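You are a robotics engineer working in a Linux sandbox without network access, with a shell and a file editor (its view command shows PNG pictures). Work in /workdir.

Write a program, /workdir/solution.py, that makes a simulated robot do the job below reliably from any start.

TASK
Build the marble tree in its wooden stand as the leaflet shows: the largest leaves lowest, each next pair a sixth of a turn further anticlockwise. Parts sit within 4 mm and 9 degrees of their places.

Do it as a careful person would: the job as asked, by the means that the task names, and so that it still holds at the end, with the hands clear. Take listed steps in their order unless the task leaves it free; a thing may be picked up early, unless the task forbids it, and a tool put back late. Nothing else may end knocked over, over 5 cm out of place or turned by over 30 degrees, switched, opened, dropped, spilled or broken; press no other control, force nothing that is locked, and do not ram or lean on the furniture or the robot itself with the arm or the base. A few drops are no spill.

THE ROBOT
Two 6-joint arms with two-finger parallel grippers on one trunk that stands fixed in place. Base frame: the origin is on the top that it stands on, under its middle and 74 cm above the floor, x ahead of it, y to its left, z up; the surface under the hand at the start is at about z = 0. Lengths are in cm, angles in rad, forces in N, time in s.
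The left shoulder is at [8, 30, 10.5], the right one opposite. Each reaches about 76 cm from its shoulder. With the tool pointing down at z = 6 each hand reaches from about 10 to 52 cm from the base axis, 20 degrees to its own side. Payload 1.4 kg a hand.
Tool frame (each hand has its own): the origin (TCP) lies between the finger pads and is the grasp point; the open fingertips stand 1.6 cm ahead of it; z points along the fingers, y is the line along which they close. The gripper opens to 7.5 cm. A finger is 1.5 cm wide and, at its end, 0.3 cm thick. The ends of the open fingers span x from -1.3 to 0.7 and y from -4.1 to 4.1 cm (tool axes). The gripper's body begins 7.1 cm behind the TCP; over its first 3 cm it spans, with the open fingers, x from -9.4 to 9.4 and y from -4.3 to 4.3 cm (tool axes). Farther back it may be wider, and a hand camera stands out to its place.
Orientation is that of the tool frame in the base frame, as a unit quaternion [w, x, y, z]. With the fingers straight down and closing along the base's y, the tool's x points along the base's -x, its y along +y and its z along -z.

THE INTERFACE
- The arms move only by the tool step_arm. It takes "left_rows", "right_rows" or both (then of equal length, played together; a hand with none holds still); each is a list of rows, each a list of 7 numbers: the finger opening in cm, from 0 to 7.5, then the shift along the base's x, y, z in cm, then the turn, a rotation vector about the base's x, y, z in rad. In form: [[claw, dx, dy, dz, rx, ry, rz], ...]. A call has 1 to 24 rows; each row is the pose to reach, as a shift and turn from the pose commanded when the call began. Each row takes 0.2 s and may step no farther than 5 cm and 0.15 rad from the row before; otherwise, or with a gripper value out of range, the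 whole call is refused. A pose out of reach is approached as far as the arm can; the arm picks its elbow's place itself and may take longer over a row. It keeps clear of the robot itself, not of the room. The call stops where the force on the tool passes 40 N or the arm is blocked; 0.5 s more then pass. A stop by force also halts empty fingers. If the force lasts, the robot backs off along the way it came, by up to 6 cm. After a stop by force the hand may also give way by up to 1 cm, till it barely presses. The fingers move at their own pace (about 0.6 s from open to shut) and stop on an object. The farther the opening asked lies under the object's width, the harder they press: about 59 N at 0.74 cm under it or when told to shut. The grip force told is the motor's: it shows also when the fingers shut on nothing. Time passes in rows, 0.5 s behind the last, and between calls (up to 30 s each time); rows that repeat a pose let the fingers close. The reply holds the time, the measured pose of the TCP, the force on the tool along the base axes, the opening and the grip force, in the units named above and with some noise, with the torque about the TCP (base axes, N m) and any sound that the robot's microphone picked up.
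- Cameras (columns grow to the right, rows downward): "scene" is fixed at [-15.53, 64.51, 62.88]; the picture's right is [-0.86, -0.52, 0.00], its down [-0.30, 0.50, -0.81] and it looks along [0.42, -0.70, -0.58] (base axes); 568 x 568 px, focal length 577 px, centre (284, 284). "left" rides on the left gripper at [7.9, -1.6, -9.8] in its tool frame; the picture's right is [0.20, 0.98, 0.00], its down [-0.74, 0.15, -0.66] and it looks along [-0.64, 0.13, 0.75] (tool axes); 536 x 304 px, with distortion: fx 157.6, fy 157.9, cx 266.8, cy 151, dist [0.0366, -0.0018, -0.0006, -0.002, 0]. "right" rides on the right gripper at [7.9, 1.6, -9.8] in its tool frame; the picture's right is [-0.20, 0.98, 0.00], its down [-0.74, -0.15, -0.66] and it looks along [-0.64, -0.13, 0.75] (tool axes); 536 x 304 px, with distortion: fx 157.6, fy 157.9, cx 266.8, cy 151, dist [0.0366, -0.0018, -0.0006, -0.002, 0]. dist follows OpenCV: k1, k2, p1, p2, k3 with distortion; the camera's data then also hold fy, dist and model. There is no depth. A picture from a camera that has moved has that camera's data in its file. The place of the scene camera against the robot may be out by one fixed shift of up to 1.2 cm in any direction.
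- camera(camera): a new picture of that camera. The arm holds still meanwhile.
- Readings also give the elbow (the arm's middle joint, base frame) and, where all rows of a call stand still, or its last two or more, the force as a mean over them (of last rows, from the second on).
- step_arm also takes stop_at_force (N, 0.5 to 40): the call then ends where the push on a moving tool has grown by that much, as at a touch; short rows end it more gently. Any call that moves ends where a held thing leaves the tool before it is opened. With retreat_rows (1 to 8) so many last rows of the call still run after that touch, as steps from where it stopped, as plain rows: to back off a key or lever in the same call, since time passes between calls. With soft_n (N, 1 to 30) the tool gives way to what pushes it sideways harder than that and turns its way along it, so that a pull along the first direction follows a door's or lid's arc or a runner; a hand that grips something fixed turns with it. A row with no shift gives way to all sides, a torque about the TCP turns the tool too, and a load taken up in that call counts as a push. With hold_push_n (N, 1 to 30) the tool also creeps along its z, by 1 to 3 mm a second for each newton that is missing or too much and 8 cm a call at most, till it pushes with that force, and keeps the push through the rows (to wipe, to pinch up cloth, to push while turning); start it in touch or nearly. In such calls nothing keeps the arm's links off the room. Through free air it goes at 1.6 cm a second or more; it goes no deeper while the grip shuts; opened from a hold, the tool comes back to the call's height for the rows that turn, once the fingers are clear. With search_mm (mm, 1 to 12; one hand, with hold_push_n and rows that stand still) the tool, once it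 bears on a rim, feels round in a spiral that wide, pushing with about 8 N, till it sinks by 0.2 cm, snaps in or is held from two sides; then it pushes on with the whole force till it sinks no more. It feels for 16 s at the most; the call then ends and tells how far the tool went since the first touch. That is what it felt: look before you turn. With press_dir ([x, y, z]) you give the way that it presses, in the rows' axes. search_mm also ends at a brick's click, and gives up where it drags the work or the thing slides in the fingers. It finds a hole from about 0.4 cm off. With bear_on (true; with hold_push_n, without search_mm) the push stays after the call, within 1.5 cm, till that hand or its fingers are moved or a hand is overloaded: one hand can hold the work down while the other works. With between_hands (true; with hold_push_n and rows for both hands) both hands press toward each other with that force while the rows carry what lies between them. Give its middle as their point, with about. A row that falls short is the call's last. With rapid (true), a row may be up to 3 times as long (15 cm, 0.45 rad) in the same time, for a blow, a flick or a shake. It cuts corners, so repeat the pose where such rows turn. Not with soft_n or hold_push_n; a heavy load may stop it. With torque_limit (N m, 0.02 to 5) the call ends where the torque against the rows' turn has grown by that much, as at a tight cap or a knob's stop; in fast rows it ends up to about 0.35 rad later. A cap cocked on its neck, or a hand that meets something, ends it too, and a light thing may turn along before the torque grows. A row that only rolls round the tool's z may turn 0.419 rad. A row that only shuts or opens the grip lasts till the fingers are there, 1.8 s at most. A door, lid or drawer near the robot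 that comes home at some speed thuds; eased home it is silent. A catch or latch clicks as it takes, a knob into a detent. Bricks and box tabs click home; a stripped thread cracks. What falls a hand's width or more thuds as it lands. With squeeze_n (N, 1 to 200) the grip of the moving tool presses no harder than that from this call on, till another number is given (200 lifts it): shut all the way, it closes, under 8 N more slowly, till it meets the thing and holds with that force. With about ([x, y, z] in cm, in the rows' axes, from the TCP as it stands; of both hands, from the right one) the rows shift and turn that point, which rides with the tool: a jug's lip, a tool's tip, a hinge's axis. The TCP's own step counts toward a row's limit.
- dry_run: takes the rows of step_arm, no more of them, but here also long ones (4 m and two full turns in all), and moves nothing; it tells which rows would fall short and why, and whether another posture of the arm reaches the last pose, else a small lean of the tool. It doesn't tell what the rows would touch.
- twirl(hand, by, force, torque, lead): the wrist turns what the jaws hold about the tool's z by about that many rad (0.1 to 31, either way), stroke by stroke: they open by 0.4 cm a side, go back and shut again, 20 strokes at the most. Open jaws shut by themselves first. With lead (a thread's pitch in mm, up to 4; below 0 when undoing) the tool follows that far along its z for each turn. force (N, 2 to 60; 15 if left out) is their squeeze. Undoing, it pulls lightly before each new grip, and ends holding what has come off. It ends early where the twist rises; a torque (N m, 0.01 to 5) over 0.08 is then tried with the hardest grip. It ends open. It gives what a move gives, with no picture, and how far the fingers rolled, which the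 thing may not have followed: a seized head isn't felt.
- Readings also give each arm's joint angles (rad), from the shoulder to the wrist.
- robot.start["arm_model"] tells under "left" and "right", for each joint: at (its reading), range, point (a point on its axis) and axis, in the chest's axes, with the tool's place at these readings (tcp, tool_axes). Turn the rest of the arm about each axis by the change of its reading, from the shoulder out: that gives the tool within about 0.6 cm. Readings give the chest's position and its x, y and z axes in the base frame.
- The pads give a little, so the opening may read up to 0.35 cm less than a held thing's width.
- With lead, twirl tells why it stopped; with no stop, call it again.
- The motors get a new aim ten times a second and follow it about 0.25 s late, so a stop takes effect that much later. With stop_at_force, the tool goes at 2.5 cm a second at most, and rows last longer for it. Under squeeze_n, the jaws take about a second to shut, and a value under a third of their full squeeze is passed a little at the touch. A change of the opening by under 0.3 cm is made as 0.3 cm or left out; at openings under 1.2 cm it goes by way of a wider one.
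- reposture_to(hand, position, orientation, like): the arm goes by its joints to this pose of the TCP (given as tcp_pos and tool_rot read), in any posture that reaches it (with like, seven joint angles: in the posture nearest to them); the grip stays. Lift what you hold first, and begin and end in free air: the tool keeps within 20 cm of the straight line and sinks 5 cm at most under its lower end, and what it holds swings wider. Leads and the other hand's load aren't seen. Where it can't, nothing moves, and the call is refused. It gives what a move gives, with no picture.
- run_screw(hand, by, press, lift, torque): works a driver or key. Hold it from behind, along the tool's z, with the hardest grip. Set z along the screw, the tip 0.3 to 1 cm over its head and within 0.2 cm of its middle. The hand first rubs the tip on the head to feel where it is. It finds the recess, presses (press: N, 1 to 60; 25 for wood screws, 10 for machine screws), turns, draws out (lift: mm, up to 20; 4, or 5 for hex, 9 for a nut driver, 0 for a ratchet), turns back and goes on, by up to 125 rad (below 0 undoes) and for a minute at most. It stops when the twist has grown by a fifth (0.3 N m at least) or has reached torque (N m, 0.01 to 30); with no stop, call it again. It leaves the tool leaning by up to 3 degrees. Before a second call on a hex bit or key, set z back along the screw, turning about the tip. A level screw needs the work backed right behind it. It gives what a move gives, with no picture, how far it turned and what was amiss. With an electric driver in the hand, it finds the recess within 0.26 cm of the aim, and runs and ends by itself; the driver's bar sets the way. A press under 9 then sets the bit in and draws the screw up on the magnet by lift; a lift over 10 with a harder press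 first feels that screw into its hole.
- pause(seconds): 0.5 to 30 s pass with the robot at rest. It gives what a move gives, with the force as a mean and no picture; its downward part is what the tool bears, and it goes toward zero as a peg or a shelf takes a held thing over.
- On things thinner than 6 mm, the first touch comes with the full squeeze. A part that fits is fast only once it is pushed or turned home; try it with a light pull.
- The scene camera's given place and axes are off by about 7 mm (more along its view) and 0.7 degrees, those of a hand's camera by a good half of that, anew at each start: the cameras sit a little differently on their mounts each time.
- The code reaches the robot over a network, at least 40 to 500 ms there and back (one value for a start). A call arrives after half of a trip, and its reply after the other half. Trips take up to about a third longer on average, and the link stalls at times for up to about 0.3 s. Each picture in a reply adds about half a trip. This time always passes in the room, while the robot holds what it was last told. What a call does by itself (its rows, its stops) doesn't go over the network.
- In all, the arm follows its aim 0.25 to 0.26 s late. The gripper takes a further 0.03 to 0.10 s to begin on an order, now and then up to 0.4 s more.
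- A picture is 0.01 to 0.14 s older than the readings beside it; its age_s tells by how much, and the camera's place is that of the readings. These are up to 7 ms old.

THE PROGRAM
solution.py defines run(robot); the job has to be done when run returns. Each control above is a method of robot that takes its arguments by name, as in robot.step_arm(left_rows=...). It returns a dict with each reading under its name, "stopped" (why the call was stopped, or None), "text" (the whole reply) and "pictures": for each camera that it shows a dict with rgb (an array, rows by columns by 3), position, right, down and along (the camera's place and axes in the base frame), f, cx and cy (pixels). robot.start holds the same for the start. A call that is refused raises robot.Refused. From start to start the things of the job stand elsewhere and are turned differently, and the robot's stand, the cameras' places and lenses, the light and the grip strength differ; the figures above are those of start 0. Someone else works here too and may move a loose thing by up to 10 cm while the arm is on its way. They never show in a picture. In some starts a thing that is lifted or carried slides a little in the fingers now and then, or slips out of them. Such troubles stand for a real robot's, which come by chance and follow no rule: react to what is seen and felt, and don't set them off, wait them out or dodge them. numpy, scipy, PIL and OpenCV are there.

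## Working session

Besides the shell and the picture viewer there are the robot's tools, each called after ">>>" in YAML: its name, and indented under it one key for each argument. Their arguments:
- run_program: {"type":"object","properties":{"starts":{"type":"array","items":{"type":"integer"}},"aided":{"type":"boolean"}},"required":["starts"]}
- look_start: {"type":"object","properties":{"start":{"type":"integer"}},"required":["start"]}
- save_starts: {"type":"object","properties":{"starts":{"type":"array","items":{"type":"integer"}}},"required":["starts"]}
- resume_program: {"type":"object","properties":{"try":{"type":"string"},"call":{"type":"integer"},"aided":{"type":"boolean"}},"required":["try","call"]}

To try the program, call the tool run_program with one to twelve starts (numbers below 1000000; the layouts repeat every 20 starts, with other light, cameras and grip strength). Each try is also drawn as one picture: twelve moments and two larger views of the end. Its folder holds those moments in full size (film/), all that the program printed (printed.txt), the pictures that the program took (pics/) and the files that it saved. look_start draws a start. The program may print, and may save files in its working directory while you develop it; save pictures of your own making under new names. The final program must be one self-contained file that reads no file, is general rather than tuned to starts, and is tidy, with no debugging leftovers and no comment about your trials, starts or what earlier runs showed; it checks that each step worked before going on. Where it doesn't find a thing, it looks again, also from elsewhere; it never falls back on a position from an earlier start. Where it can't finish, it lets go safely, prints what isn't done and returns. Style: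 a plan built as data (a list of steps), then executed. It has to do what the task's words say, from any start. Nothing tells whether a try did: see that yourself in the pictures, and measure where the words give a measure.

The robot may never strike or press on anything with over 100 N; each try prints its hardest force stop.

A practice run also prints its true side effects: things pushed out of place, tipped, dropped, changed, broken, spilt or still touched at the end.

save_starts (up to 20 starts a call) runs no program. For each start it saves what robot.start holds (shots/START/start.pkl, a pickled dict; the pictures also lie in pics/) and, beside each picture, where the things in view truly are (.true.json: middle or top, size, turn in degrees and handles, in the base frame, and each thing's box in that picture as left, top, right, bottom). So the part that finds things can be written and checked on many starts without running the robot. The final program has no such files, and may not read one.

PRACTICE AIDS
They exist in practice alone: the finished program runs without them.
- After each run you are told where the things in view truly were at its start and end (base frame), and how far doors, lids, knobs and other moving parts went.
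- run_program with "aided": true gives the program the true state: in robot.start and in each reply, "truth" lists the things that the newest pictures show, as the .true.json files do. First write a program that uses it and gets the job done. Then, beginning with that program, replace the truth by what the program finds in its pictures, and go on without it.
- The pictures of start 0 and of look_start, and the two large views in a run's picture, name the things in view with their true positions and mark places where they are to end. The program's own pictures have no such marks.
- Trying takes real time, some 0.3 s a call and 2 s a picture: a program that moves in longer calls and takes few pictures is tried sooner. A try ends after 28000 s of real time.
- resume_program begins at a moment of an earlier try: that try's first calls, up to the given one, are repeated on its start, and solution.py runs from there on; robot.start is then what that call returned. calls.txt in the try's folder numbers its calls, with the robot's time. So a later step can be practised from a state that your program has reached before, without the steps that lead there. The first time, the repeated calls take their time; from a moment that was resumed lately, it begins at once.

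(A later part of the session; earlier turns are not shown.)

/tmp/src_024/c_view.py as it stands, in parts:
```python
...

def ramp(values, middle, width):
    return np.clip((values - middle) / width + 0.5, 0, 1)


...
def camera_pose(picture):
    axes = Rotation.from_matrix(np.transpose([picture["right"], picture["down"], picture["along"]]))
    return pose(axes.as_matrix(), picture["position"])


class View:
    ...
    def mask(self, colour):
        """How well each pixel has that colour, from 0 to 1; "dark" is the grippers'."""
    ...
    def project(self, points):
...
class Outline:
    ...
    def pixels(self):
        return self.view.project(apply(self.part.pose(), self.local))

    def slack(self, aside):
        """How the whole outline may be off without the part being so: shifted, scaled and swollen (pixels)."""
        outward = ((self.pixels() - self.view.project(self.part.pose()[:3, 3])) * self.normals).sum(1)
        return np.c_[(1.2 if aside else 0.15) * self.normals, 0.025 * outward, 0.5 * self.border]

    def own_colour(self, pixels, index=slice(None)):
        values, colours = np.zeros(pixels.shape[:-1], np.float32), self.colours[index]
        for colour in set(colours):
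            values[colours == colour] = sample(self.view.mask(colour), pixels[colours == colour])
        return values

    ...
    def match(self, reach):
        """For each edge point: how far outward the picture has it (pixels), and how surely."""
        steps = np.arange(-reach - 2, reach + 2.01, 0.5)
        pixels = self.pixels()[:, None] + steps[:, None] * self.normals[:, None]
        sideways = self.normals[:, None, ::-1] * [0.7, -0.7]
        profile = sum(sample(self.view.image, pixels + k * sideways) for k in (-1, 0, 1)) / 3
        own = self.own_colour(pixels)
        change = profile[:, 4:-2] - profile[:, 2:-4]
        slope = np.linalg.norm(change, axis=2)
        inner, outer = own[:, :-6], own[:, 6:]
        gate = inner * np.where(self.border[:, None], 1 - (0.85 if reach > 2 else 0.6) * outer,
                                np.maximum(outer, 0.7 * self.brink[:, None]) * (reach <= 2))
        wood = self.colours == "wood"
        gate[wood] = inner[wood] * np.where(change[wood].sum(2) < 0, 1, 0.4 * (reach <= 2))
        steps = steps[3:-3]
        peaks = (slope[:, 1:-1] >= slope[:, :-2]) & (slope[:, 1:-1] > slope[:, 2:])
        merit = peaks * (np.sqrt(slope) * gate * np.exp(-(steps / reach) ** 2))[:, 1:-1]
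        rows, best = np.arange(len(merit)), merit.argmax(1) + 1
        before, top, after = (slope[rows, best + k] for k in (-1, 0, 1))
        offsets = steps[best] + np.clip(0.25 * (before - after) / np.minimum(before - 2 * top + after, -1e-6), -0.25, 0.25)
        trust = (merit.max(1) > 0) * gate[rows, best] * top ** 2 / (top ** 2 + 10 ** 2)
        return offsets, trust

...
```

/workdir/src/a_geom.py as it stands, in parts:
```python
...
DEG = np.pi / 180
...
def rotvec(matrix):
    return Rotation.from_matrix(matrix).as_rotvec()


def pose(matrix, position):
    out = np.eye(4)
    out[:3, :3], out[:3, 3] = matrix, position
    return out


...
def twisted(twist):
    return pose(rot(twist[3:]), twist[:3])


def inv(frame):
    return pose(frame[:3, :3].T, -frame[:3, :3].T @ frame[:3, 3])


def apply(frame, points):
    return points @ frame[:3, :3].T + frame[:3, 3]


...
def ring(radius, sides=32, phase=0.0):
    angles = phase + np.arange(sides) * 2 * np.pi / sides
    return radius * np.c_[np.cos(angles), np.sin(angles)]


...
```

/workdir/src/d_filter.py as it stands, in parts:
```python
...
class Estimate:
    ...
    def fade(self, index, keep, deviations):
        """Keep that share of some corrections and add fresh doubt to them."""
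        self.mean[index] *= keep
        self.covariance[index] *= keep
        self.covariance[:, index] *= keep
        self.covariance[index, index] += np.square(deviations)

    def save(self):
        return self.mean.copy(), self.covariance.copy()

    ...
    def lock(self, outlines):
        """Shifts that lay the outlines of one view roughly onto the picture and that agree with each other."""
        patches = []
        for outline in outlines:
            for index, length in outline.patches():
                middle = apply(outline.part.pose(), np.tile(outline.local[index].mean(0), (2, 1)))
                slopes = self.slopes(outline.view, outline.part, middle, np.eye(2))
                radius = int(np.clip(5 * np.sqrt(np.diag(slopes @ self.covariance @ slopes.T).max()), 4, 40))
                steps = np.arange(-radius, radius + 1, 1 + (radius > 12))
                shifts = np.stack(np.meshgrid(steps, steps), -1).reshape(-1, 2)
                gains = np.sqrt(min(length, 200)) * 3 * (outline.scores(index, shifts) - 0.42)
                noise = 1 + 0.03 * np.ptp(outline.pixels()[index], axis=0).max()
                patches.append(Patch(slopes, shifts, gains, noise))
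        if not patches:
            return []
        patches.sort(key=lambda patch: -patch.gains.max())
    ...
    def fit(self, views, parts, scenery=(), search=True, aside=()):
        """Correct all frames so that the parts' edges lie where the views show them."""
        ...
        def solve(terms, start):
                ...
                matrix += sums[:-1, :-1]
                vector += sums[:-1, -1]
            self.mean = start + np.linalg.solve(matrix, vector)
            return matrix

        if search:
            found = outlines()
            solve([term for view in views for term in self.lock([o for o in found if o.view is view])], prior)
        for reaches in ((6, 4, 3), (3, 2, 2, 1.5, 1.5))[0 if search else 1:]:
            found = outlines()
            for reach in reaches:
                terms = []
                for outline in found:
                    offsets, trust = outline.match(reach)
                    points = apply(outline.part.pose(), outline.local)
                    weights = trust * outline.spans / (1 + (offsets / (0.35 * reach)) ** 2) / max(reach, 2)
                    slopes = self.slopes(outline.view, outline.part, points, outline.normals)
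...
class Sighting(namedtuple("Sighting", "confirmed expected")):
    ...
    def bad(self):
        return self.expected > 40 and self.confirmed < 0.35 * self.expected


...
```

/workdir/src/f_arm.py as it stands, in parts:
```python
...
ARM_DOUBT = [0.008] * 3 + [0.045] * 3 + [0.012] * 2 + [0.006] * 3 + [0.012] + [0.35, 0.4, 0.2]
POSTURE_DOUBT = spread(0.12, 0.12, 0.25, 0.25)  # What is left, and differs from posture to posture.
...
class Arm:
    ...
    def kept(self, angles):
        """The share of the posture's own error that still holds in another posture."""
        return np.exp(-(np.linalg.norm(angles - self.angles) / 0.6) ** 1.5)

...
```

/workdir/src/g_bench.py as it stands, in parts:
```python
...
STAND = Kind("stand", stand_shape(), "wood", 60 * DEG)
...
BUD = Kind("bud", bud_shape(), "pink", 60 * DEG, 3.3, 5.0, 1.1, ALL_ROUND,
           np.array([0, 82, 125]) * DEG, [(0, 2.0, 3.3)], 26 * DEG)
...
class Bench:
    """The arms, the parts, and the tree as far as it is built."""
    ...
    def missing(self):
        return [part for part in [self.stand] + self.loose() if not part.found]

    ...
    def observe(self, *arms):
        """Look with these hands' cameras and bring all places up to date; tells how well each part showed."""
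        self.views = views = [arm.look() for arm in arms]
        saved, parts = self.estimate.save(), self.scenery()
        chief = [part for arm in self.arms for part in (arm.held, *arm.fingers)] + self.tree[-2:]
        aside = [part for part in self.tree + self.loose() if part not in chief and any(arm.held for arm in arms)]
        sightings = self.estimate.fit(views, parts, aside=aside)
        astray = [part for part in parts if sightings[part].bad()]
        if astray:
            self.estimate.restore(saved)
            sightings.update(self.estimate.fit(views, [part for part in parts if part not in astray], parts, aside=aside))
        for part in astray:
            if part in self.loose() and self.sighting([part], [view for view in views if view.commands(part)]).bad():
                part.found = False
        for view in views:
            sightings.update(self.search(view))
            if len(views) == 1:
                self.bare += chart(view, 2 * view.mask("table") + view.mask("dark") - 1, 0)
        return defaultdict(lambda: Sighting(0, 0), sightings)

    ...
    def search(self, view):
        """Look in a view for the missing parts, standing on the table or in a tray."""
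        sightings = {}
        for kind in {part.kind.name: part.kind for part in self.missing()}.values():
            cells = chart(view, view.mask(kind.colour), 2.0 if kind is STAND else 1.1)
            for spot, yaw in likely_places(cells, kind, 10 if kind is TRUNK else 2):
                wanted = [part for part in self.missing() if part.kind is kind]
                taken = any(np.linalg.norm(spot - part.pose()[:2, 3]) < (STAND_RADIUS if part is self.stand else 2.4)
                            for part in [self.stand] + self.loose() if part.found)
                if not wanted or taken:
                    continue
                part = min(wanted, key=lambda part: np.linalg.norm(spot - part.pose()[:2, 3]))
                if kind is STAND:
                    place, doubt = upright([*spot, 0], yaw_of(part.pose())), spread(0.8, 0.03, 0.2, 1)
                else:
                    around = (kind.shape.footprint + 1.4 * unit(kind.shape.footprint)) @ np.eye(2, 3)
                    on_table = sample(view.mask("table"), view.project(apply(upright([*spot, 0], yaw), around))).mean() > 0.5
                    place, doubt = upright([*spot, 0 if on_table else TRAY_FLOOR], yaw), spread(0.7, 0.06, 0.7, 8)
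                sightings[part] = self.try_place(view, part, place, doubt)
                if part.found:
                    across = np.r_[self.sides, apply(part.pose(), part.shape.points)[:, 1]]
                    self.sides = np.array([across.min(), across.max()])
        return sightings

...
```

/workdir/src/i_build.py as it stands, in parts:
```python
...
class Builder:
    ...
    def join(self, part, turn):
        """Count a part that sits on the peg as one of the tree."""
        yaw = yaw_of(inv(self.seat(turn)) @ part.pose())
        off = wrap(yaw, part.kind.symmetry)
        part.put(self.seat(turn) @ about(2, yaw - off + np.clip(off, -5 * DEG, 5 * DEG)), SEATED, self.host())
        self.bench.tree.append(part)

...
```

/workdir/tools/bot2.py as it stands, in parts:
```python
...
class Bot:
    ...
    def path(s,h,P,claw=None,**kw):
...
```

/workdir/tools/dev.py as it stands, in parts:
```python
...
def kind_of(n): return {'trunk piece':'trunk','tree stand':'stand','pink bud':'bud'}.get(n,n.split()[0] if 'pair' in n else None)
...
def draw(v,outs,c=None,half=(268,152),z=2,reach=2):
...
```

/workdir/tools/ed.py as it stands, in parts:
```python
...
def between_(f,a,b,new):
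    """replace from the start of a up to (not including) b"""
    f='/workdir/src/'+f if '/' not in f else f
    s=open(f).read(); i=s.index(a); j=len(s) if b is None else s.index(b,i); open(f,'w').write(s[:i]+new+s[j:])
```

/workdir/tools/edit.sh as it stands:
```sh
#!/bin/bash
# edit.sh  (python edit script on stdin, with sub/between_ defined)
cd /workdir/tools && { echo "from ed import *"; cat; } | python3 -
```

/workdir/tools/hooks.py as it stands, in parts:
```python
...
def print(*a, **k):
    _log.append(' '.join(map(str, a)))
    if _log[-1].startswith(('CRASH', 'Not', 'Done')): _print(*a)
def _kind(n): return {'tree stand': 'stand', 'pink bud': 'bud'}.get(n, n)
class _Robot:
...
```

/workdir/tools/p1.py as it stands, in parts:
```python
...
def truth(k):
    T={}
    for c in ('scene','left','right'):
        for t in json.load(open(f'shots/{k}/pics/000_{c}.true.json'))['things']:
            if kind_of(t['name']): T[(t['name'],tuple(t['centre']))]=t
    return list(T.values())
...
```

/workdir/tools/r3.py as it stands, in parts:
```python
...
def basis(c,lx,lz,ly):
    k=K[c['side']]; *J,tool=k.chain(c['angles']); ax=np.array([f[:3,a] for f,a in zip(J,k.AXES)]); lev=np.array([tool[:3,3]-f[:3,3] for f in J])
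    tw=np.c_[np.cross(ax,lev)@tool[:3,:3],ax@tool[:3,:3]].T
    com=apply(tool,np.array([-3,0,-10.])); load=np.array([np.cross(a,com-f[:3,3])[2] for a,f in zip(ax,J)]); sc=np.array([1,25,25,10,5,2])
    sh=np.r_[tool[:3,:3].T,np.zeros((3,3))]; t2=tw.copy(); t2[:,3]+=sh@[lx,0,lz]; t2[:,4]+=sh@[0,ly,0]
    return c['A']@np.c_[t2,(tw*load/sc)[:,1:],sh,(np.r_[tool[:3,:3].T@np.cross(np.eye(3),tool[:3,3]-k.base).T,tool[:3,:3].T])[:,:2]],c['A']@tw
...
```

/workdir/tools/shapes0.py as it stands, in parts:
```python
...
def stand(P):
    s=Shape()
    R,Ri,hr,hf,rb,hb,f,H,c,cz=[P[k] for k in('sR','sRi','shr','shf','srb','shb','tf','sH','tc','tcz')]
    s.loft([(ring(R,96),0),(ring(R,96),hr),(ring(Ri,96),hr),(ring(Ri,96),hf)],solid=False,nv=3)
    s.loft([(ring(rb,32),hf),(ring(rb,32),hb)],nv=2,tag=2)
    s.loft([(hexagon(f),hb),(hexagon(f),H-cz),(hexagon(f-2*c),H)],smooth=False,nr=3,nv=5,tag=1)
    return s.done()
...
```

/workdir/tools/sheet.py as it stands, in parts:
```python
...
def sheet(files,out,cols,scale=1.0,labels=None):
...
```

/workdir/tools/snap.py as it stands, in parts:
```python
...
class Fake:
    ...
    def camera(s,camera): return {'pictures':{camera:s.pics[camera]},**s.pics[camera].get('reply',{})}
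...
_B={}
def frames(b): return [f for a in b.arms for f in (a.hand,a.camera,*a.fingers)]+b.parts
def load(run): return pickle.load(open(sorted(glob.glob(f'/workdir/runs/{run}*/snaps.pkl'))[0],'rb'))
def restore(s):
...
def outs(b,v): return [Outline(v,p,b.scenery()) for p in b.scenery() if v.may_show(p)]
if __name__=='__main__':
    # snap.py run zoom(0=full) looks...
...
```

View /workdir/view/a.png

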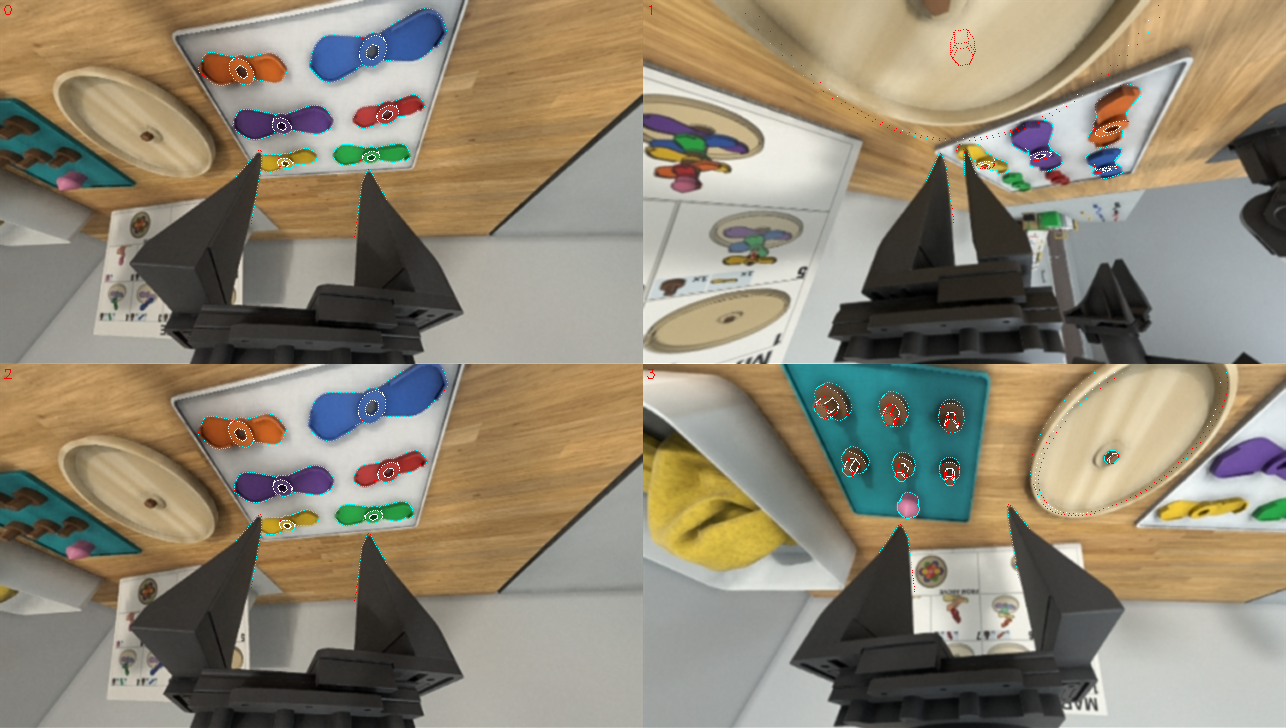

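```bash
cd /workdir; export OMP_NUM_THREADS=1 OPENBLAS_NUM_THREADS=1; grep -A1 -E "look#(1|4) " runs/027_start13/debug.txt | grep -o "\(bud\|tru\)\[[^]]*\]" | tr -s ' ' | tr '\n' ' '; echo; cat > tools/q3.py <<'E'
from snap import *
S=load('027'); b,arms,T=restore(S[1]); a=arms[0]; print(a.hand.base[:3,3], b.estimate.mean[a.hand.index].round(3))
tp=Bench.try_place; ims=[]
def t(self,view,part,place,doubt):
    r=tp(self,view,part,place,doubt); print(part.kind.name,place[:3,3],'->',part.pose()[:3,3],'%d/%d'%r, 'hand',(a.hand.pose()[:3,3]-a.hand.base[:3,3]),rotvec(a.hand.pose()[:3,:3]@a.hand.base[:3,:3].T)/DEG); return r
Bench.try_place=t; b.observe(*arms); v=b.views[0]
print([(t['name'][:3],t['centre']) for t in T if 'tru' in t['name'] or 'stand' in t['name']])
ims.append(draw(v,outs(b,v),z=1.2))
for c in ('wood','brown'): ims.append(np.dstack([cv2.resize(v.mask(c),None,fx=1.2,fy=1.2)*255]*3).astype(np.uint8))
sheet(ims,'view/a.png',2)
E
python3 tools/q3.py
```

```text
bud[ 0.03 2.67 -0.05 24.98] bud[ 0.24 2.39 -0.05 24.5 ] tru[ 0.47 2.4 -0.05 23.45] tru[ 0.44 2.33 -0.05 29.13] tru[ 0.32 2.37 -0.05 -21.83] tru[ 0.35 2.37 -0.05 -11.69] 
[ 26.38 -25.61  17.75] [0. 0. 0. 0. 0. 0. 0. 0. 0. 0. 0. 0. 0. 0. 0. 0. 0. 0. 0. 0. 0.]
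stand [30.75 -6.25  0.  ] -> [0. 0. 0.] 62/153 hand [0. 0. 0.] [0. 0. 0.]
stand [31.25 -3.75  0.  ] -> [31.02 -3.87 -0.  ] 91/155 hand [-0.11  0.92  0.17] [ 3.23  0.15 -1.01]
bud [ 36.75 -33.     0.4 ] -> [ 36.4  -32.84   0.4 ] 75/76 hand [0.04 0.79 0.28] [ 3.02 -0.05 -0.48]
trunk piece [ 31.5 -26.    0.4] -> [ 31.41 -26.01   0.4 ] 62/67 hand [0.07 0.81 0.3 ] [ 2.9  -0.02 -0.43]
trunk piece [ 25.25 -25.25   0.4 ] -> [ 25.17 -25.28   0.4 ] 81/86 hand [0.08 0.84 0.31] [ 2.77 -0.03 -0.42]
trunk piece [ 30.5 -32.    0.4] -> [ 30.43 -32.04   0.4 ] 63/72 hand [0.1  0.85 0.32] [ 2.71 -0.   -0.32]
trunk piece [ 29.5  -37.75   0.4 ] -> [ 29.49 -37.84   0.4 ] 68/83 hand [0.1  0.88 0.34] [ 2.6   0.05 -0.15]
trunk piece [ 24.25 -31.25   0.4 ] -> [ 24.32 -31.33   0.4 ] 88/91 hand [0.11 0.92 0.35] [ 2.5   0.12 -0.17]
trunk piece [ 23.25 -37.     0.4 ] -> [ 23.46 -37.17   0.4 ] 92/106 hand [0.12 0.98 0.35] [ 2.36  0.27 -0.15]
[('tre', [28.6, -8.6, 1.4]), ('tru', [24.6, -28.2, 2.3]), ('tru', [24.1, -34.4, 2.3]), ('tru', [23.6, -40.6, 2.3]), ('tru', [30.8, -28.8, 2.3]), ('tru', [30.3, -34.9, 2.3]), ('tru', [29.8, -41.1, 2.3]), ('tru', [30.3, -34.9, 0.5])]
```

View /workdir/view/a.png

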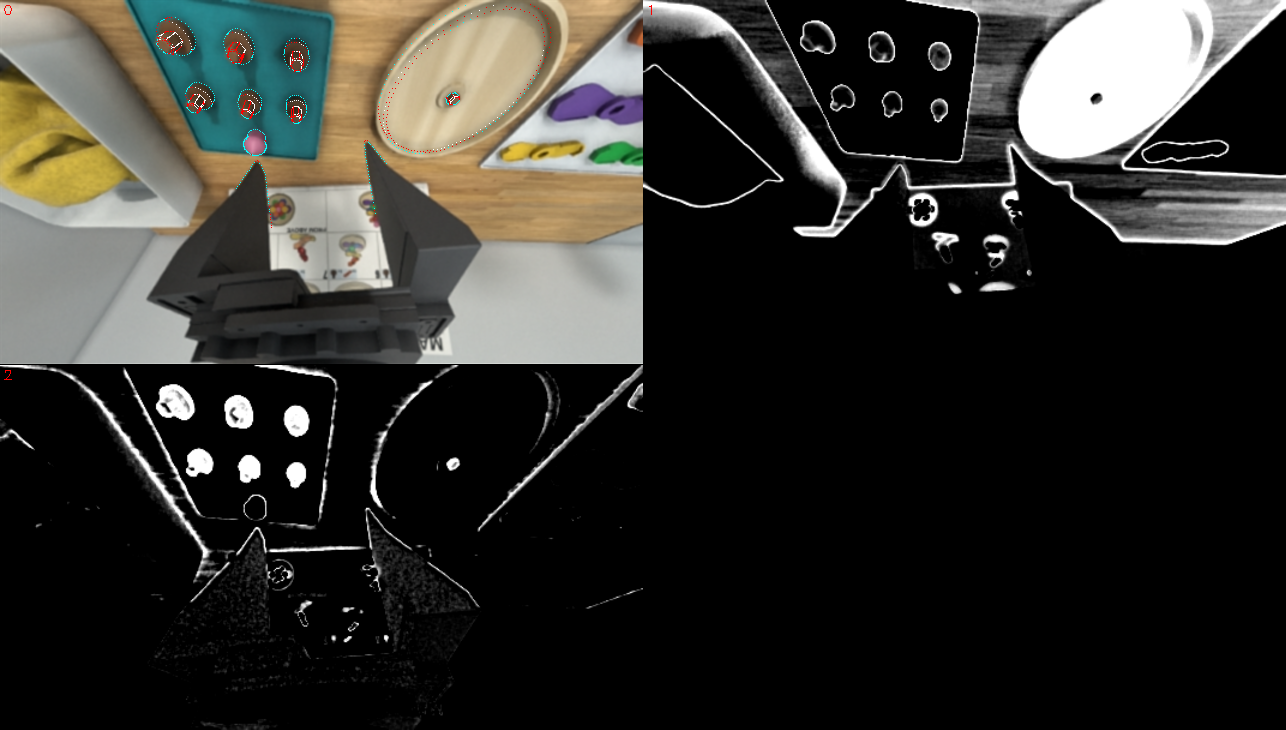

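```bash
cd /workdir; export OMP_NUM_THREADS=1 OPENBLAS_NUM_THREADS=1; cat > tools/sv.py <<'E'
# sv.py N : survey stress benchmark (recorded first looks, extra random arm errors)
from snap import *
from snap import _B
import os,multiprocessing as mp
if not os.path.exists('view/sv.pkl'):
    D={}
    for f in sorted(glob.glob('runs/02[2-9]*/snaps.pkl')+glob.glob('runs/0[3-9]*/snaps.pkl')):
        S=pickle.load(open(f,'rb')); k=f.split('start')[1].split('/')[0]
        if len(S)>3 and S[0]['pics'][0][2] and k not in D:
            n=2+(not S[2]['frames'][8][3]); D[k]=S[:n]
    pickle.dump(D,open('view/sv.pkl','wb'))
D=pickle.load(open('view/sv.pkl','rb'))
def one(a):
    k,seed=a; S=D[k]; R=np.random.default_rng(seed+int(k)*100); b,arms,T=restore(S[0]); truth={}; b.sides=np.array([-34.5,34.5])
    extra={x.side:R.normal(size=21)*np.r_[ARM_DOUBT,POSTURE_DOUBT]*.6*(seed>0) for x in b.arms}
    for s in S:
        F=frames(b)
        for i,arm in enumerate(b.arms):
            ang=s['arms'][i][0]; keep=arm.kept(ang); b.estimate.fade(arm.hand.index[-6:],keep,POSTURE_DOUBT*np.sqrt(1-keep**2)); arm.angles=ang
            for f in (arm.hand,*arm.fingers): f.base=s['frames'][F.index(f)][1].copy()
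            arm.hand.basis=s['frames'][F.index(arm.hand)][2]
        c,pic,T=s['pics'][0]; arm=b.arms[c=='right']; hand=camera_pose(pic)@inv(arm.camera.base)@twisted(arm.hand.basis@extra[c]); P=hand@arm.camera.base
        _B['r'].pics={c:dict(pic,position=P[:3,3],right=P[:3,0],down=P[:3,1],along=P[:3,2])}; sg=b.observe(arm)
        for t in T: truth[t['name'],tuple(t['centre'])]=t
    def err(p): return min((p.pose()[:2,3]-t['centre'][:2] for t in truth.values() if kind_of(t['name'])==kind_of(p.kind.name if p.kind not in(STAND,BUD) else {'stand':'tree stand','bud':'pink bud'}[p.kind.name])),key=np.linalg.norm,default=np.zeros(2))
    E=[err(p) for p in b.parts[1:] if p.found]; m=np.mean(E,0)
    return k,seed,np.linalg.norm(err(b.stand)-m) if b.stand.found else np.nan,np.linalg.norm(np.array(E)-m,axis=1).max(),13-len(E),sg[b.stand].confirmed/max(sg[b.stand].expected,1)
if __name__=='__main__':
    if len(sys.argv)>2: exec(sys.argv[2])
    with mp.Pool(2) as P: R=P.map(one,[(k,s) for k in D for s in range(int(sys.argv[1]))],1)
    A=np.array([r[2:] for r in R]); print(len(D),'starts',len(R),'cases; stand missed',np.isnan(A[:,0]).sum(),'stand err 50/90/max',np.nanpercentile(A[:,0],[50,90,100]),'parts spread',np.percentile(A[:,1],[50,90,100]),'missing',A[:,2].sum(),'agree',np.percentile(A[:,3],[10,50]))
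    print(' '.join(f'{r[0]}/{r[1]}:{r[2]:.1f},{r[3]:.1f},{r[5]:.2f}' for r in R if not r[2]<1.2 or r[3]>1.5))
E
time python3 tools/sv.py 5
```

```text
14 starts 70 cases; stand missed 16 stand err 50/90/max [0.97 3.84 5.4 ] parts spread [1.3  2.67 5.25] missing 36.0 agree [0.47 0.78]
0/1:3.6,4.3,0.63 0/2:3.5,5.2,0.70 1/2:nan,1.6,0.36 1/3:nan,1.3,0.53 10/0:nan,0.8,0.35 10/1:nan,1.2,0.13 10/2:nan,1.5,0.45 10/3:1.3,1.0,0.38 10/4:2.0,0.8,0.35 12/0:nan,2.2,0.52 12/1:nan,2.0,0.47 12/2:nan,4.8,0.51 12/3:nan,5.2,0.55 2/1:2.0,4.4,0.64 2/2:nan,1.5,0.54 2/3:2.2,1.5,0.79 2/4:nan,2.1,0.52 5/1:4.3,3.5,0.63 5/2:2.6,2.2,0.60 6/0:2.6,1.3,0.74 6/2:2.8,1.8,0.57 6/3:nan,1.3,0.44 6/4:1.7,1.9,0.82 7/0:nan,1.0,0.47 7/1:nan,1.3,0.48 7/2:2.5,2.0,0.75 8/3:nan,1.8,0.49 8/4:0.1,2.1,0.80 9/0:4.4,1.9,0.80 9/1:3.9,1.6,0.80 9/2:4.5,2.0,0.79 9/3:5.4,2.6,0.79 9/4:3.5,2.1,0.79 11/2:1.3,1.0,0.83 3/1:1.4,1.8,0.84 3/3:1.6,1.0,0.84 4/1:0.9,2.1,0.82 4/2:0.4,1.7,0.79 4/3:0.3,1.9,0.69 13/0:4.3,3.8,0.59 13/2:0.8,1.6,0.83 13/3:1.9,0.8,0.83 13/4:nan,1.6,0.54
real	0m57.284s
user	1m51.376s
sys	0m0.938s
```

```bash
cd /workdir; export OMP_NUM_THREADS=1 OPENBLAS_NUM_THREADS=1; tools/edit.sh <<'E'
f='/workdir/tools/sv.py'
sub(f,"D[k]=S[:n]","D[k]=S[:n+1+(k!='13')]")
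sub(f,"sg=b.observe(arm)\n","sg=b.observe(arm); G.append(sg[b.stand].confirmed/max(sg[b.stand].expected,1))\n")
sub(f,"truth={};","truth={}; G=[]; Z=[];")
sub(f,"        for t in T: truth[t['name'],tuple(t['centre'])]=t\n","""        for t in T: truth[t['name'],tuple(t['centre'])]=t
        ts=[t for t in truth.values() if 'stand' in t['name']]
        if b.stand.found and ts:
            i=b.stand.index[:2]; e=(b.stand.pose()[:2,3]-ts[-1]['centre'][:2])@b.stand.base[:2,:2]; Z.append(np.sqrt(e@np.linalg.solve(b.estimate.covariance[np.ix_(i,i)],e)))
""")
between_(f,"    return k,seed,np.linalg","if __name__","    return k,seed,max(Z,default=0),np.linalg.norm(err(b.stand)) if b.stand.found else np.nan,len(Z)-len(S),G[-1],np.array(G).round(2)\n")
between_(f,"    A=np.array",None,"""    A=np.array([r[2:6] for r in R]); print(len(R),'cases; missed',np.isnan(A[:,1]).sum(),'z 50/90/max',np.percentile(A[:,0],[50,90,100]),'err',np.nanpercentile(A[:,1],[50,90,100]),'late',A[:,2].mean().round(2),'agree',np.percentile(A[:,3],[5,20,50]))
    print(' '.join(f'{r[0]}/{r[1]}:z{r[2]:.1f},{r[3]:.1f},{r[6]}' for r in R if not r[3]<2.5 or r[2]>4 or r[5]<.5))
""")
E
rm view/sv.pkl; time python3 tools/sv.py 4
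```

```text
56 cases; missed 3 z 50/90/max [ 4.08  9.7  15.91] err [0.75 2.78 4.61] late -1.41 agree [0.11 0.45 0.77]
0/1:z15.9,4.6,[0.   0.63 0.46 0.27] 0/2:z9.4,2.8,[0.   0.7  0.06 0.51] 0/3:z4.4,0.8,[0.   0.84 1.   0.92] 1/3:z7.9,2.1,[0.   0.53 0.84 0.49] 10/2:z4.8,0.9,[0.46 0.45 1.   0.67] 10/3:z5.8,0.8,[0.56 0.38 0.79 0.68] 12/0:z5.2,1.1,[0.15 0.52 0.79 0.83] 12/1:z4.6,1.1,[0.   0.47 0.73 0.81] 12/2:z0.0,nan,[0.   0.51 0.16 0.18] 12/3:z0.0,nan,[0.   0.55 0.13 0.15] 2/1:z6.7,2.9,[0.   0.64 0.06 0.2 ] 2/2:z4.8,1.1,[0.23 0.54 0.85 0.66] 2/3:z3.8,0.9,[0.22 0.79 0.96 0.  ] 5/1:z12.3,4.0,[0.   0.63 0.15 0.14] 5/2:z11.4,2.6,[0.   0.6  0.91 0.15] 6/0:z5.1,0.7,[0.   0.74 0.97 0.95] 6/2:z3.6,0.2,[0.   0.57 0.19 0.08] 6/3:z0.0,nan,[0.   0.44 0.08 0.12] 7/1:z4.9,1.2,[0.   0.48 0.85 0.81] 7/2:z5.1,0.5,[0.   0.75 0.41 0.46] 8/1:z6.9,1.4,[0.   0.8  0.88 0.85] 8/2:z5.6,1.1,[0.   0.79 0.88 0.85] 8/3:z6.5,1.6,[0.   0.49 0.84 0.77] 9/0:z7.4,0.7,[0.22 0.8  0.12 0.78] 9/1:z6.2,0.4,[0.23 0.8  0.15 0.76] 9/2:z6.9,1.1,[0.16 0.79 0.11 0.79] 9/3:z10.0,3.6,[0.19 0.79 0.12 0.21] 4/0:z6.6,1.3,[0.   0.43 0.78 0.71 0.85] 4/1:z8.7,1.9,[0.   0.51 0.82 0.68 0.85] 4/3:z11.3,2.2,[0.   0.43 0.69 0.63 0.84] 13/0:z13.7,3.6,[0.41 0.59 0.08] 13/1:z5.9,1.1,[0.22 0.83 0.97] 13/2:z2.2,0.4,[0.29 0.83 0.45] 13/3:z4.5,0.8,[0.22 0.83 0.97]
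real	0m59.160s
user	1m55.271s
sys	0m0.581s
```

```bash
cd /workdir; export OMP_NUM_THREADS=1 OPENBLAS_NUM_THREADS=1; sed -n '/^def stand_shape/,/^def /p' src/b_shape.py | head -22; tools/edit.sh <<'E'
sub('/workdir/tools/sv.py',"if not r[3]<2.5 or r[2]>4 or r[5]<.5","if not r[3]<2.0 or r[5]<.5")
sub('c_view.py',"        gate[wood] = inner[wood] * np.where(change[wood].sum(2) < 0, 1, 0.4 * (reach <= 2))\n","        gate[wood] = (inner * (1 - WG * outer * self.border[:, None]))[wood] * np.where(change[wood].sum(2) < 0, 1, WL * (reach <= WR))\n")
sub('c_view.py',"def ramp(","WG, WL, WR, WS, REACHES, ORDER = 0, 0.4, 2, 0.025, (6, 4, 3), 1\n\n\ndef ramp(")
sub('c_view.py',"0.025 * outward","np.where(self.colours == 'wood', WS, 0.025) * outward")
sub('d_filter.py',"((6, 4, 3), (3","(REACHES, (3")
sub('g_bench.py',"for part in self.missing()}.values()","for part in self.missing()[::ORDER]}.values()")
E
for o in "WG=.7" "ORDER=-1" "WG=.7;ORDER=-1;REACHES=(10,7,4,3)" "WG=.7;ORDER=-1;WS=.1"; do echo "## $o"; python3 tools/sv.py 4 "$o" | cut -c1-420; done
```

```text
def stand_shape():
    shape = Shape()
    shape.lathe([(ring(STAND_RADIUS, 96), 0), (ring(STAND_RADIUS, 96), STAND_RIM),
                 (ring(STAND_INNER, 96), STAND_RIM), (ring(STAND_INNER, 96), STAND_FLOOR)], "wood",
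                soft_rings=(3,), spacing=0.6)
    shape.peg(STAND_SEAT, STAND_TOP)
    inner, outer = ring(STAND_INNER + 0.2, 20), ring(STAND_RADIUS - 0.05, 20)
    for i in range(len(inner)):
        shape.prism(np.array([inner[i - 1], outer[i - 1], outer[i], inner[i]]), 0.1, STAND_RIM - 0.08)
    return shape.finish(ring(STAND_RADIUS))


def trunk_shape():
## WG=.7
56 cases; missed 3 z 50/90/max [ 4.08  9.7  15.91] err [0.75 2.78 4.61] late -1.41 agree [0.11 0.45 0.77]
0/1:z15.9,4.6,[0.   0.63 0.46 0.27] 0/2:z9.4,2.8,[0.   0.7  0.06 0.51] 1/3:z7.9,2.1,[0.   0.53 0.84 0.49] 12/2:z0.0,nan,[0.   0.51 0.16 0.18] 12/3:z0.0,nan,[0.   0.55 0.13 0.15] 2/1:z6.7,2.9,[0.   0.64 0.06 0.2 ] 2/3:z3.8,0.9,[0.22 0.79 0.96 0.  ] 5/1:z12.3,4.0,[0.   0.63 0.15 0.14] 5/2:z11.4,2.6,[0.   0.6  0.91 0.15] 6/2:z3.6,0.2,[0.   0.57 0.19 0.08] 6/3:z0.0,nan,[0.   0.44 0.08 0.12] 7/2:z5.1,0.5,[0.   0.75 0.41 0
## ORDER=-1
56 cases; missed 3 z 50/90/max [ 4.08  9.7  15.91] err [0.75 2.78 4.61] late -1.41 agree [0.11 0.45 0.77]
0/1:z15.9,4.6,[0.   0.63 0.46 0.27] 0/2:z9.4,2.8,[0.   0.7  0.06 0.51] 1/3:z7.9,2.1,[0.   0.53 0.84 0.49] 12/2:z0.0,nan,[0.   0.51 0.16 0.18] 12/3:z0.0,nan,[0.   0.55 0.13 0.15] 2/1:z6.7,2.9,[0.   0.64 0.06 0.2 ] 2/3:z3.8,0.9,[0.22 0.79 0.96 0.  ] 5/1:z12.3,4.0,[0.   0.63 0.15 0.14] 5/2:z11.4,2.6,[0.   0.6  0.91 0.15] 6/2:z3.6,0.2,[0.   0.57 0.19 0.08] 6/3:z0.0,nan,[0.   0.44 0.08 0.12] 7/2:z5.1,0.5,[0.   0.75 0.41 0
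## WG=.7;ORDER=-1;REACHES=(10,7,4,3)
56 cases; missed 3 z 50/90/max [ 4.08  9.7  15.91] err [0.75 2.78 4.61] late -1.41 agree [0.11 0.45 0.77]
0/1:z15.9,4.6,[0.   0.63 0.46 0.27] 0/2:z9.4,2.8,[0.   0.7  0.06 0.51] 1/3:z7.9,2.1,[0.   0.53 0.84 0.49] 12/2:z0.0,nan,[0.   0.51 0.16 0.18] 12/3:z0.0,nan,[0.   0.55 0.13 0.15] 2/1:z6.7,2.9,[0.   0.64 0.06 0.2 ] 2/3:z3.8,0.9,[0.22 0.79 0.96 0.  ] 5/1:z12.3,4.0,[0.   0.63 0.15 0.14] 5/2:z11.4,2.6,[0.   0.6  0.91 0.15] 6/2:z3.6,0.2,[0.   0.57 0.19 0.08] 6/3:z0.0,nan,[0.   0.44 0.08 0.12] 7/2:z5.1,0.5,[0.   0.75 0.41 0
## WG=.7;ORDER=-1;WS=.1
56 cases; missed 3 z 50/90/max [ 4.08  9.7  15.91] err [0.75 2.78 4.61] late -1.41 agree [0.11 0.45 0.77]
0/1:z15.9,4.6,[0.   0.63 0.46 0.27] 0/2:z9.4,2.8,[0.   0.7  0.06 0.51] 1/3:z7.9,2.1,[0.   0.53 0.84 0.49] 12/2:z0.0,nan,[0.   0.51 0.16 0.18] 12/3:z0.0,nan,[0.   0.55 0.13 0.15] 2/1:z6.7,2.9,[0.   0.64 0.06 0.2 ] 2/3:z3.8,0.9,[0.22 0.79 0.96 0.  ] 5/1:z12.3,4.0,[0.   0.63 0.15 0.14] 5/2:z11.4,2.6,[0.   0.6  0.91 0.15] 6/2:z3.6,0.2,[0.   0.57 0.19 0.08] 6/3:z0.0,nan,[0.   0.44 0.08 0.12] 7/2:z5.1,0.5,[0.   0.75 0.41 0
```

```bash
cd /workdir; export OMP_NUM_THREADS=1 OPENBLAS_NUM_THREADS=1; tools/edit.sh <<'E'
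sub('/workdir/tools/sv.py',"exec(sys.argv[2])","exec(sys.argv[2],sys.modules['dev'].__dict__)")
sub('/workdir/tools/sv.py',"    print(' '.join(f'{r[0]}/{r[1]}:z{r[2]:.1f},{r[3]:.1f},{r[6]}' for r","    print(' '.join(f'{r[0]}/{r[1]}'+(f':z{r[2]:.1f},{r[3]:.1f},{r[6]}' if os.environ.get('V') else '') for r")
E
for o in "WG=.7" "ORDER=-1" "WG=.7;ORDER=-1;REACHES=(10,7,4,3)" "WG=.7;ORDER=-1;WS=.1" "WG=.85;WL=.7;WR=9;ORDER=-1;WS=.06"; do echo "## $o"; python3 tools/sv.py 4 "$o" | cut -c1-420; done
```

```text
## WG=.7
56 cases; missed 7 z 50/90/max [ 3.62  7.21 12.39] err [0.69 1.66 3.57] late -1.68 agree [0.06 0.48 0.68]
0/1 0/2 1/3 10/3 12/1 12/2 12/3 2/1 2/3 6/2 6/3 7/2 9/3 4/3 13/0
## ORDER=-1
56 cases; missed 2 z 50/90/max [ 3.56  8.16 11.6 ] err [0.7  1.77 3.07] late -1.0 agree [0.08 0.57 0.74]
0/1 12/2 2/1 2/2 2/3 5/1 6/2 6/3 7/0 7/2 9/3 3/1 4/3
## WG=.7;ORDER=-1;REACHES=(10,7,4,3)
56 cases; missed 4 z 50/90/max [ 3.64  7.2  11.46] err [0.85 1.34 2.28] late -1.23 agree [0.05 0.58 0.73]
0/1 12/2 12/3 2/1 2/2 5/1 6/2 7/2 3/1 4/3
## WG=.7;ORDER=-1;WS=.1
56 cases; missed 5 z 50/90/max [ 3.44  6.46 11.35] err [0.75 1.35 2.37] late -1.27 agree [0.05 0.41 0.7 ]
0/1 12/2 12/3 2/1 2/2 2/3 5/2 6/2 6/3 7/0 7/1 7/2 9/3 3/1 4/3
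## WG=.85;WL=.7;WR=9;ORDER=-1;WS=.06
56 cases; missed 10 z 50/90/max [ 3.54  6.66 10.82] err [0.86 1.44 3.32] late -1.8 agree [0.04 0.35 0.67]
0/1 1/3 10/0 10/2 10/3 12/2 12/3 2/0 2/1 2/2 2/3 5/0 5/1 5/2 5/3 6/1 6/2 6/3 7/2 9/0 9/2 9/3 3/1 4/3 13/2
```

```bash
cd /workdir; export OMP_NUM_THREADS=1 OPENBLAS_NUM_THREADS=1; cat > tools/sv2.py <<'E'
from sv import *
import sv
exec(sys.argv[1],sys.modules['dev'].__dict__); ims=[]; ob=Bench.observe
for a in sys.argv[2:]:
    k,seed=a.split('/'); L=[]
    def o(b,*arms):
        pre=b.estimate.save(); s=ob(b,*arms); v=b.views[0]; post=b.estimate.save()
        im=draw(v,outs(b,v),(268,110),(268,110),z=.8); b.estimate.restore(pre)
        if b.stand.found and len(L)>1:
            for p in v.project(apply(b.stand.pose(),np.c_[ring(9.57,60),np.full(60,2.45)])): cv2.circle(im,tuple((p*.8).clip(-999,999).astype(int).tolist()),1,(0,255,0),-1)
        b.estimate.restore(post); L.append(im); return s
    Bench.observe=o; print(one((k,int(seed)))[2:]); ims+=L[1:4]
sheet(ims,'view/a.png',3)
E
python3 tools/sv2.py "WG=.7;ORDER=-1;REACHES=(10,7,4,3)" 12/2 2/1 6/2 7/2 5/1 0/1
```

```text
(0, nan, -4, np.float64(0.041464715090531616), array([0.  , 0.42, 0.17, 0.04]))
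(0, nan, -4, np.float64(0.0915606903132972), array([0.13, 0.27, 0.13, 0.09]))
(np.float64(3.3292265687207956), np.float64(0.431799965758732), -1, np.float64(0.038394896553267756), array([0.  , 0.62, 0.09, 0.04]))
(np.float64(5.017917572656148), np.float64(1.095503995164124), -1, np.float64(0.09091236754431221), array([0.18, 0.7 , 0.13, 0.09]))
(np.float64(8.113632835055437), np.float64(1.9488903026189808), -1, np.float64(0.16455384934402636), array([0.  , 0.64, 0.11, 0.16]))
(0, nan, -4, np.float64(0.07706591296538863), array([0.  , 0.07, 0.21, 0.08]))
```

View /workdir/view/a.png

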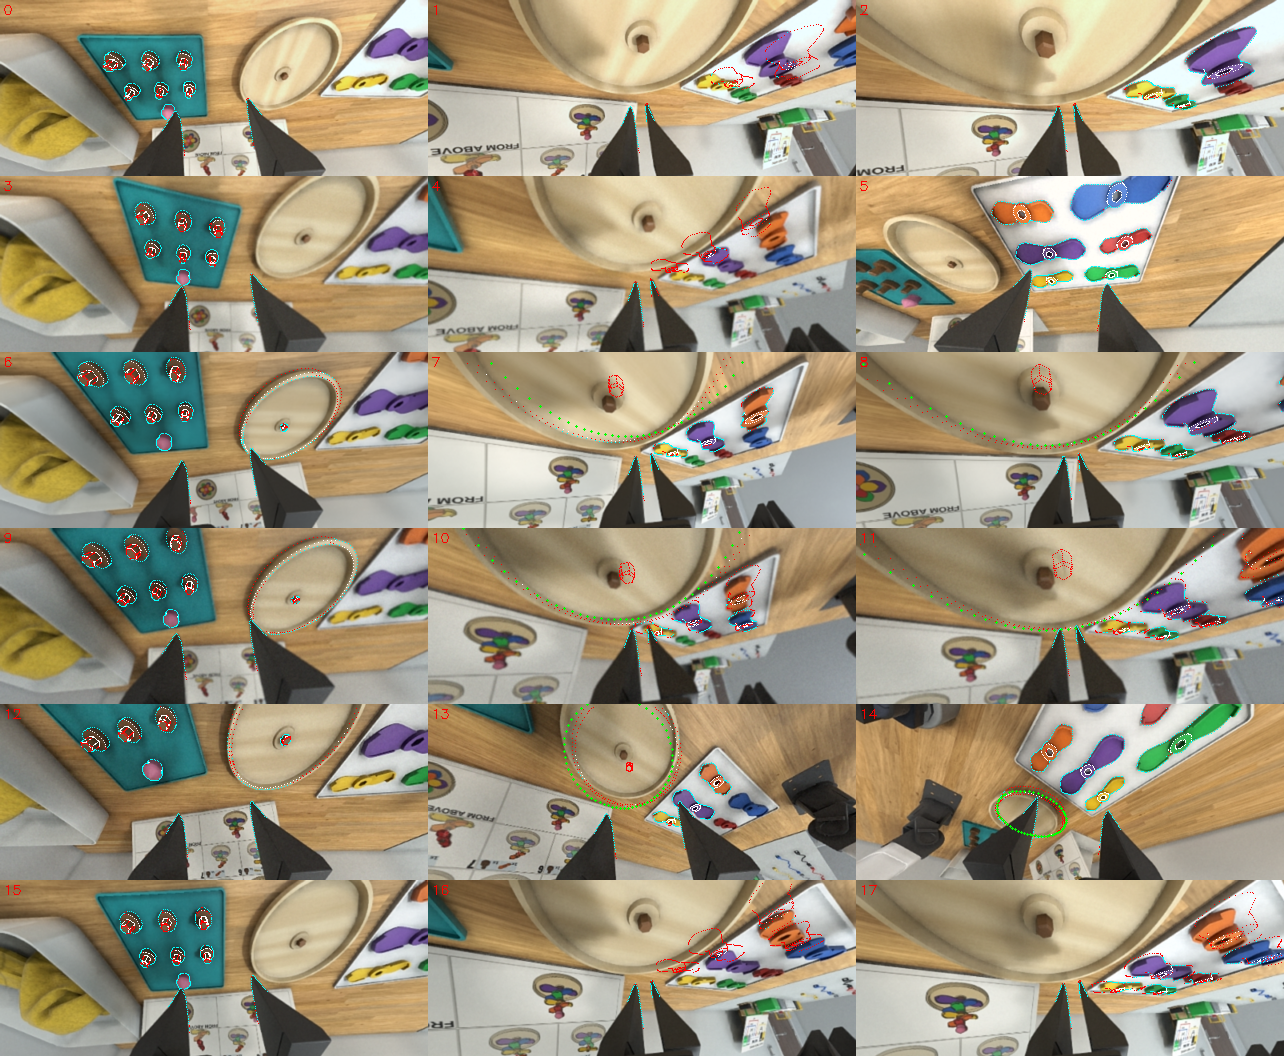

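```bash
cd /workdir; export OMP_NUM_THREADS=1 OPENBLAS_NUM_THREADS=1; tools/edit.sh <<'E'
sub('c_view.py',"WG, WL, WR, WS, REACHES, ORDER = 0, 0.4, 2, 0.025, (6, 4, 3), 1","WG, WL, WR, WS, REACHES, ORDER, AF, INF, RAD = 0, 0.4, 2, 0.025, (6, 4, 3), -1, 0, 0, 40")
between_('c_view.py',"    def slack(","    def own_colour(",'''    def slack(self, aside):
        """How the whole outline may be off without the part being so: shifted, scaled, swollen and skewed (pixels)."""
        spokes = self.pixels() - self.view.project(self.part.pose()[:3, 3])
        skews = np.einsum("ni,nj->nij", (spokes - spokes.mean(0)) / spokes.std(0).max(), self.normals).reshape(-1, 4)
        return np.c_[(1.2 if aside else 0.15) * self.normals, np.where(self.colours == 'wood', WS, 0.025) * (spokes * self.normals).sum(1),
                     0.5 * self.border, AF * skews]

''')
sub('d_filter.py',".max()), 4, 40))",".max()), 4, RAD))")
sub('g_bench.py',"""        astray = [part for part in parts if sightings[part].bad()]
""","""        if INF and any(sightings[part].bad() for part in parts if part.kind):
            # The arms may be further off than was thought.
            first = self.estimate.save()
            self.estimate.restore((saved[0], INF * saved[1]))
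            bolder = self.estimate.fit(views, parts, aside=aside)
            if sum(bolder[part].confirmed - sightings[part].confirmed for part in parts if part.kind) > 40:
                saved, sightings = (saved[0], INF * saved[1]), bolder
            else:
                self.estimate.restore(first)
        astray = [part for part in parts if sightings[part].bad()]
""")
E
for o in "AF=.4" "INF=9" "AF=.4;INF=6;RAD=60" "AF=.8;INF=6;RAD=60;WG=.5;REACHES=(10,7,4,3)"; do echo "## $o"; python3 tools/sv.py 4 "$o" | cut -c1-420; done
```

```text
## AF=.4
56 cases; missed 2 z 50/90/max [ 4.08  8.33 17.95] err [0.88 1.93 7.9 ] late -1.04 agree [0.12 0.43 0.73]
0/1 12/2 12/3 2/1 2/2 2/3 5/1 7/0 7/1 7/2 9/3 11/2 3/1 4/3
## INF=9
56 cases; missed 2 z 50/90/max [ 3.49  7.71 11.6 ] err [0.64 1.26 2.27] late -1.0 agree [0.41 0.65 0.79]
0/1 12/2 2/3 4/3
## AF=.4;INF=6;RAD=60
56 cases; missed 1 z 50/90/max [ 3.94  8.34 17.82] err [0.72 1.56 4.41] late -1.02 agree [0.18 0.62 0.75]
0/1 12/2 12/3 2/2 2/3 7/1 4/3
## AF=.8;INF=6;RAD=60;WG=.5;REACHES=(10,7,4,3)
56 cases; missed 2 z 50/90/max [ 3.61  8.17 17.32] err [0.76 1.75 5.62] late -1.23 agree [0.09 0.61 0.72]
0/1 12/2 2/1 2/2 2/3 6/3 7/1 11/2 4/3 13/0 13/2
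```

```bash
cd /workdir; export OMP_NUM_THREADS=1 OPENBLAS_NUM_THREADS=1; tools/edit.sh <<'E'
between_('c_view.py',"    def slack(","    def own_colour(",'''    def slack(self, aside):
        """How the whole outline may be off without the part being so: shifted, scaled and swollen (pixels)."""
        outward = ((self.pixels() - self.view.project(self.part.pose()[:3, 3])) * self.normals).sum(1)
        return np.c_[(1.2 if aside else 0.15) * self.normals, 0.025 * outward, 0.5 * self.border]

''')
E
for o in "INF=9;RAD=60" "INF=16;RAD=60;REACHES=(10,7,4,3)" "INF=9;RAD=60;WG=.4"; do echo "## $o"; V=1 python3 tools/sv.py 4 "$o" | cut -c1-420; done
```

```text
## INF=9;RAD=60
56 cases; missed 2 z 50/90/max [ 3.46  7.72 11.61] err [0.64 1.26 2.27] late -0.98 agree [0.42 0.65 0.79]
0/1:z0.0,nan,[0.   0.18 0.16 0.09] 12/2:z0.0,nan,[0.   0.5  0.17 0.13] 2/3:z3.9,1.1,[0.   0.8  0.82 0.  ] 4/3:z11.6,2.3,[0.   0.38 0.77 0.63 0.84]
## INF=16;RAD=60;REACHES=(10,7,4,3)
56 cases; missed 1 z 50/90/max [ 3.54  7.72 11.64] err [0.63 1.37 3.5 ] late -0.96 agree [0.55 0.67 0.82]
0/1:z5.7,3.5,[0.   0.15 1.   0.96] 12/2:z0.0,nan,[0.   0.51 0.23 0.11] 2/3:z5.4,1.1,[0.   0.8  0.92 0.  ] 9/3:z9.7,2.1,[0.69 0.79 0.9  0.74] 4/3:z11.6,2.3,[0.   0.43 0.75 0.59 0.82]
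## INF=9;RAD=60;WG=.4
56 cases; missed 3 z 50/90/max [ 3.55  7.43 11.55] err [0.67 1.35 2.27] late -1.09 agree [0.15 0.64 0.78]
0/1:z0.0,nan,[0.   0.16 0.12 0.07] 12/2:z0.0,nan,[0.   0.45 0.14 0.13] 2/1:z0.0,nan,[0.15 0.35 0.15 0.15] 2/3:z3.9,1.1,[0.   0.8  0.74 0.  ] 4/3:z11.5,2.3,[0.   0.44 0.76 0.62 0.84]
```

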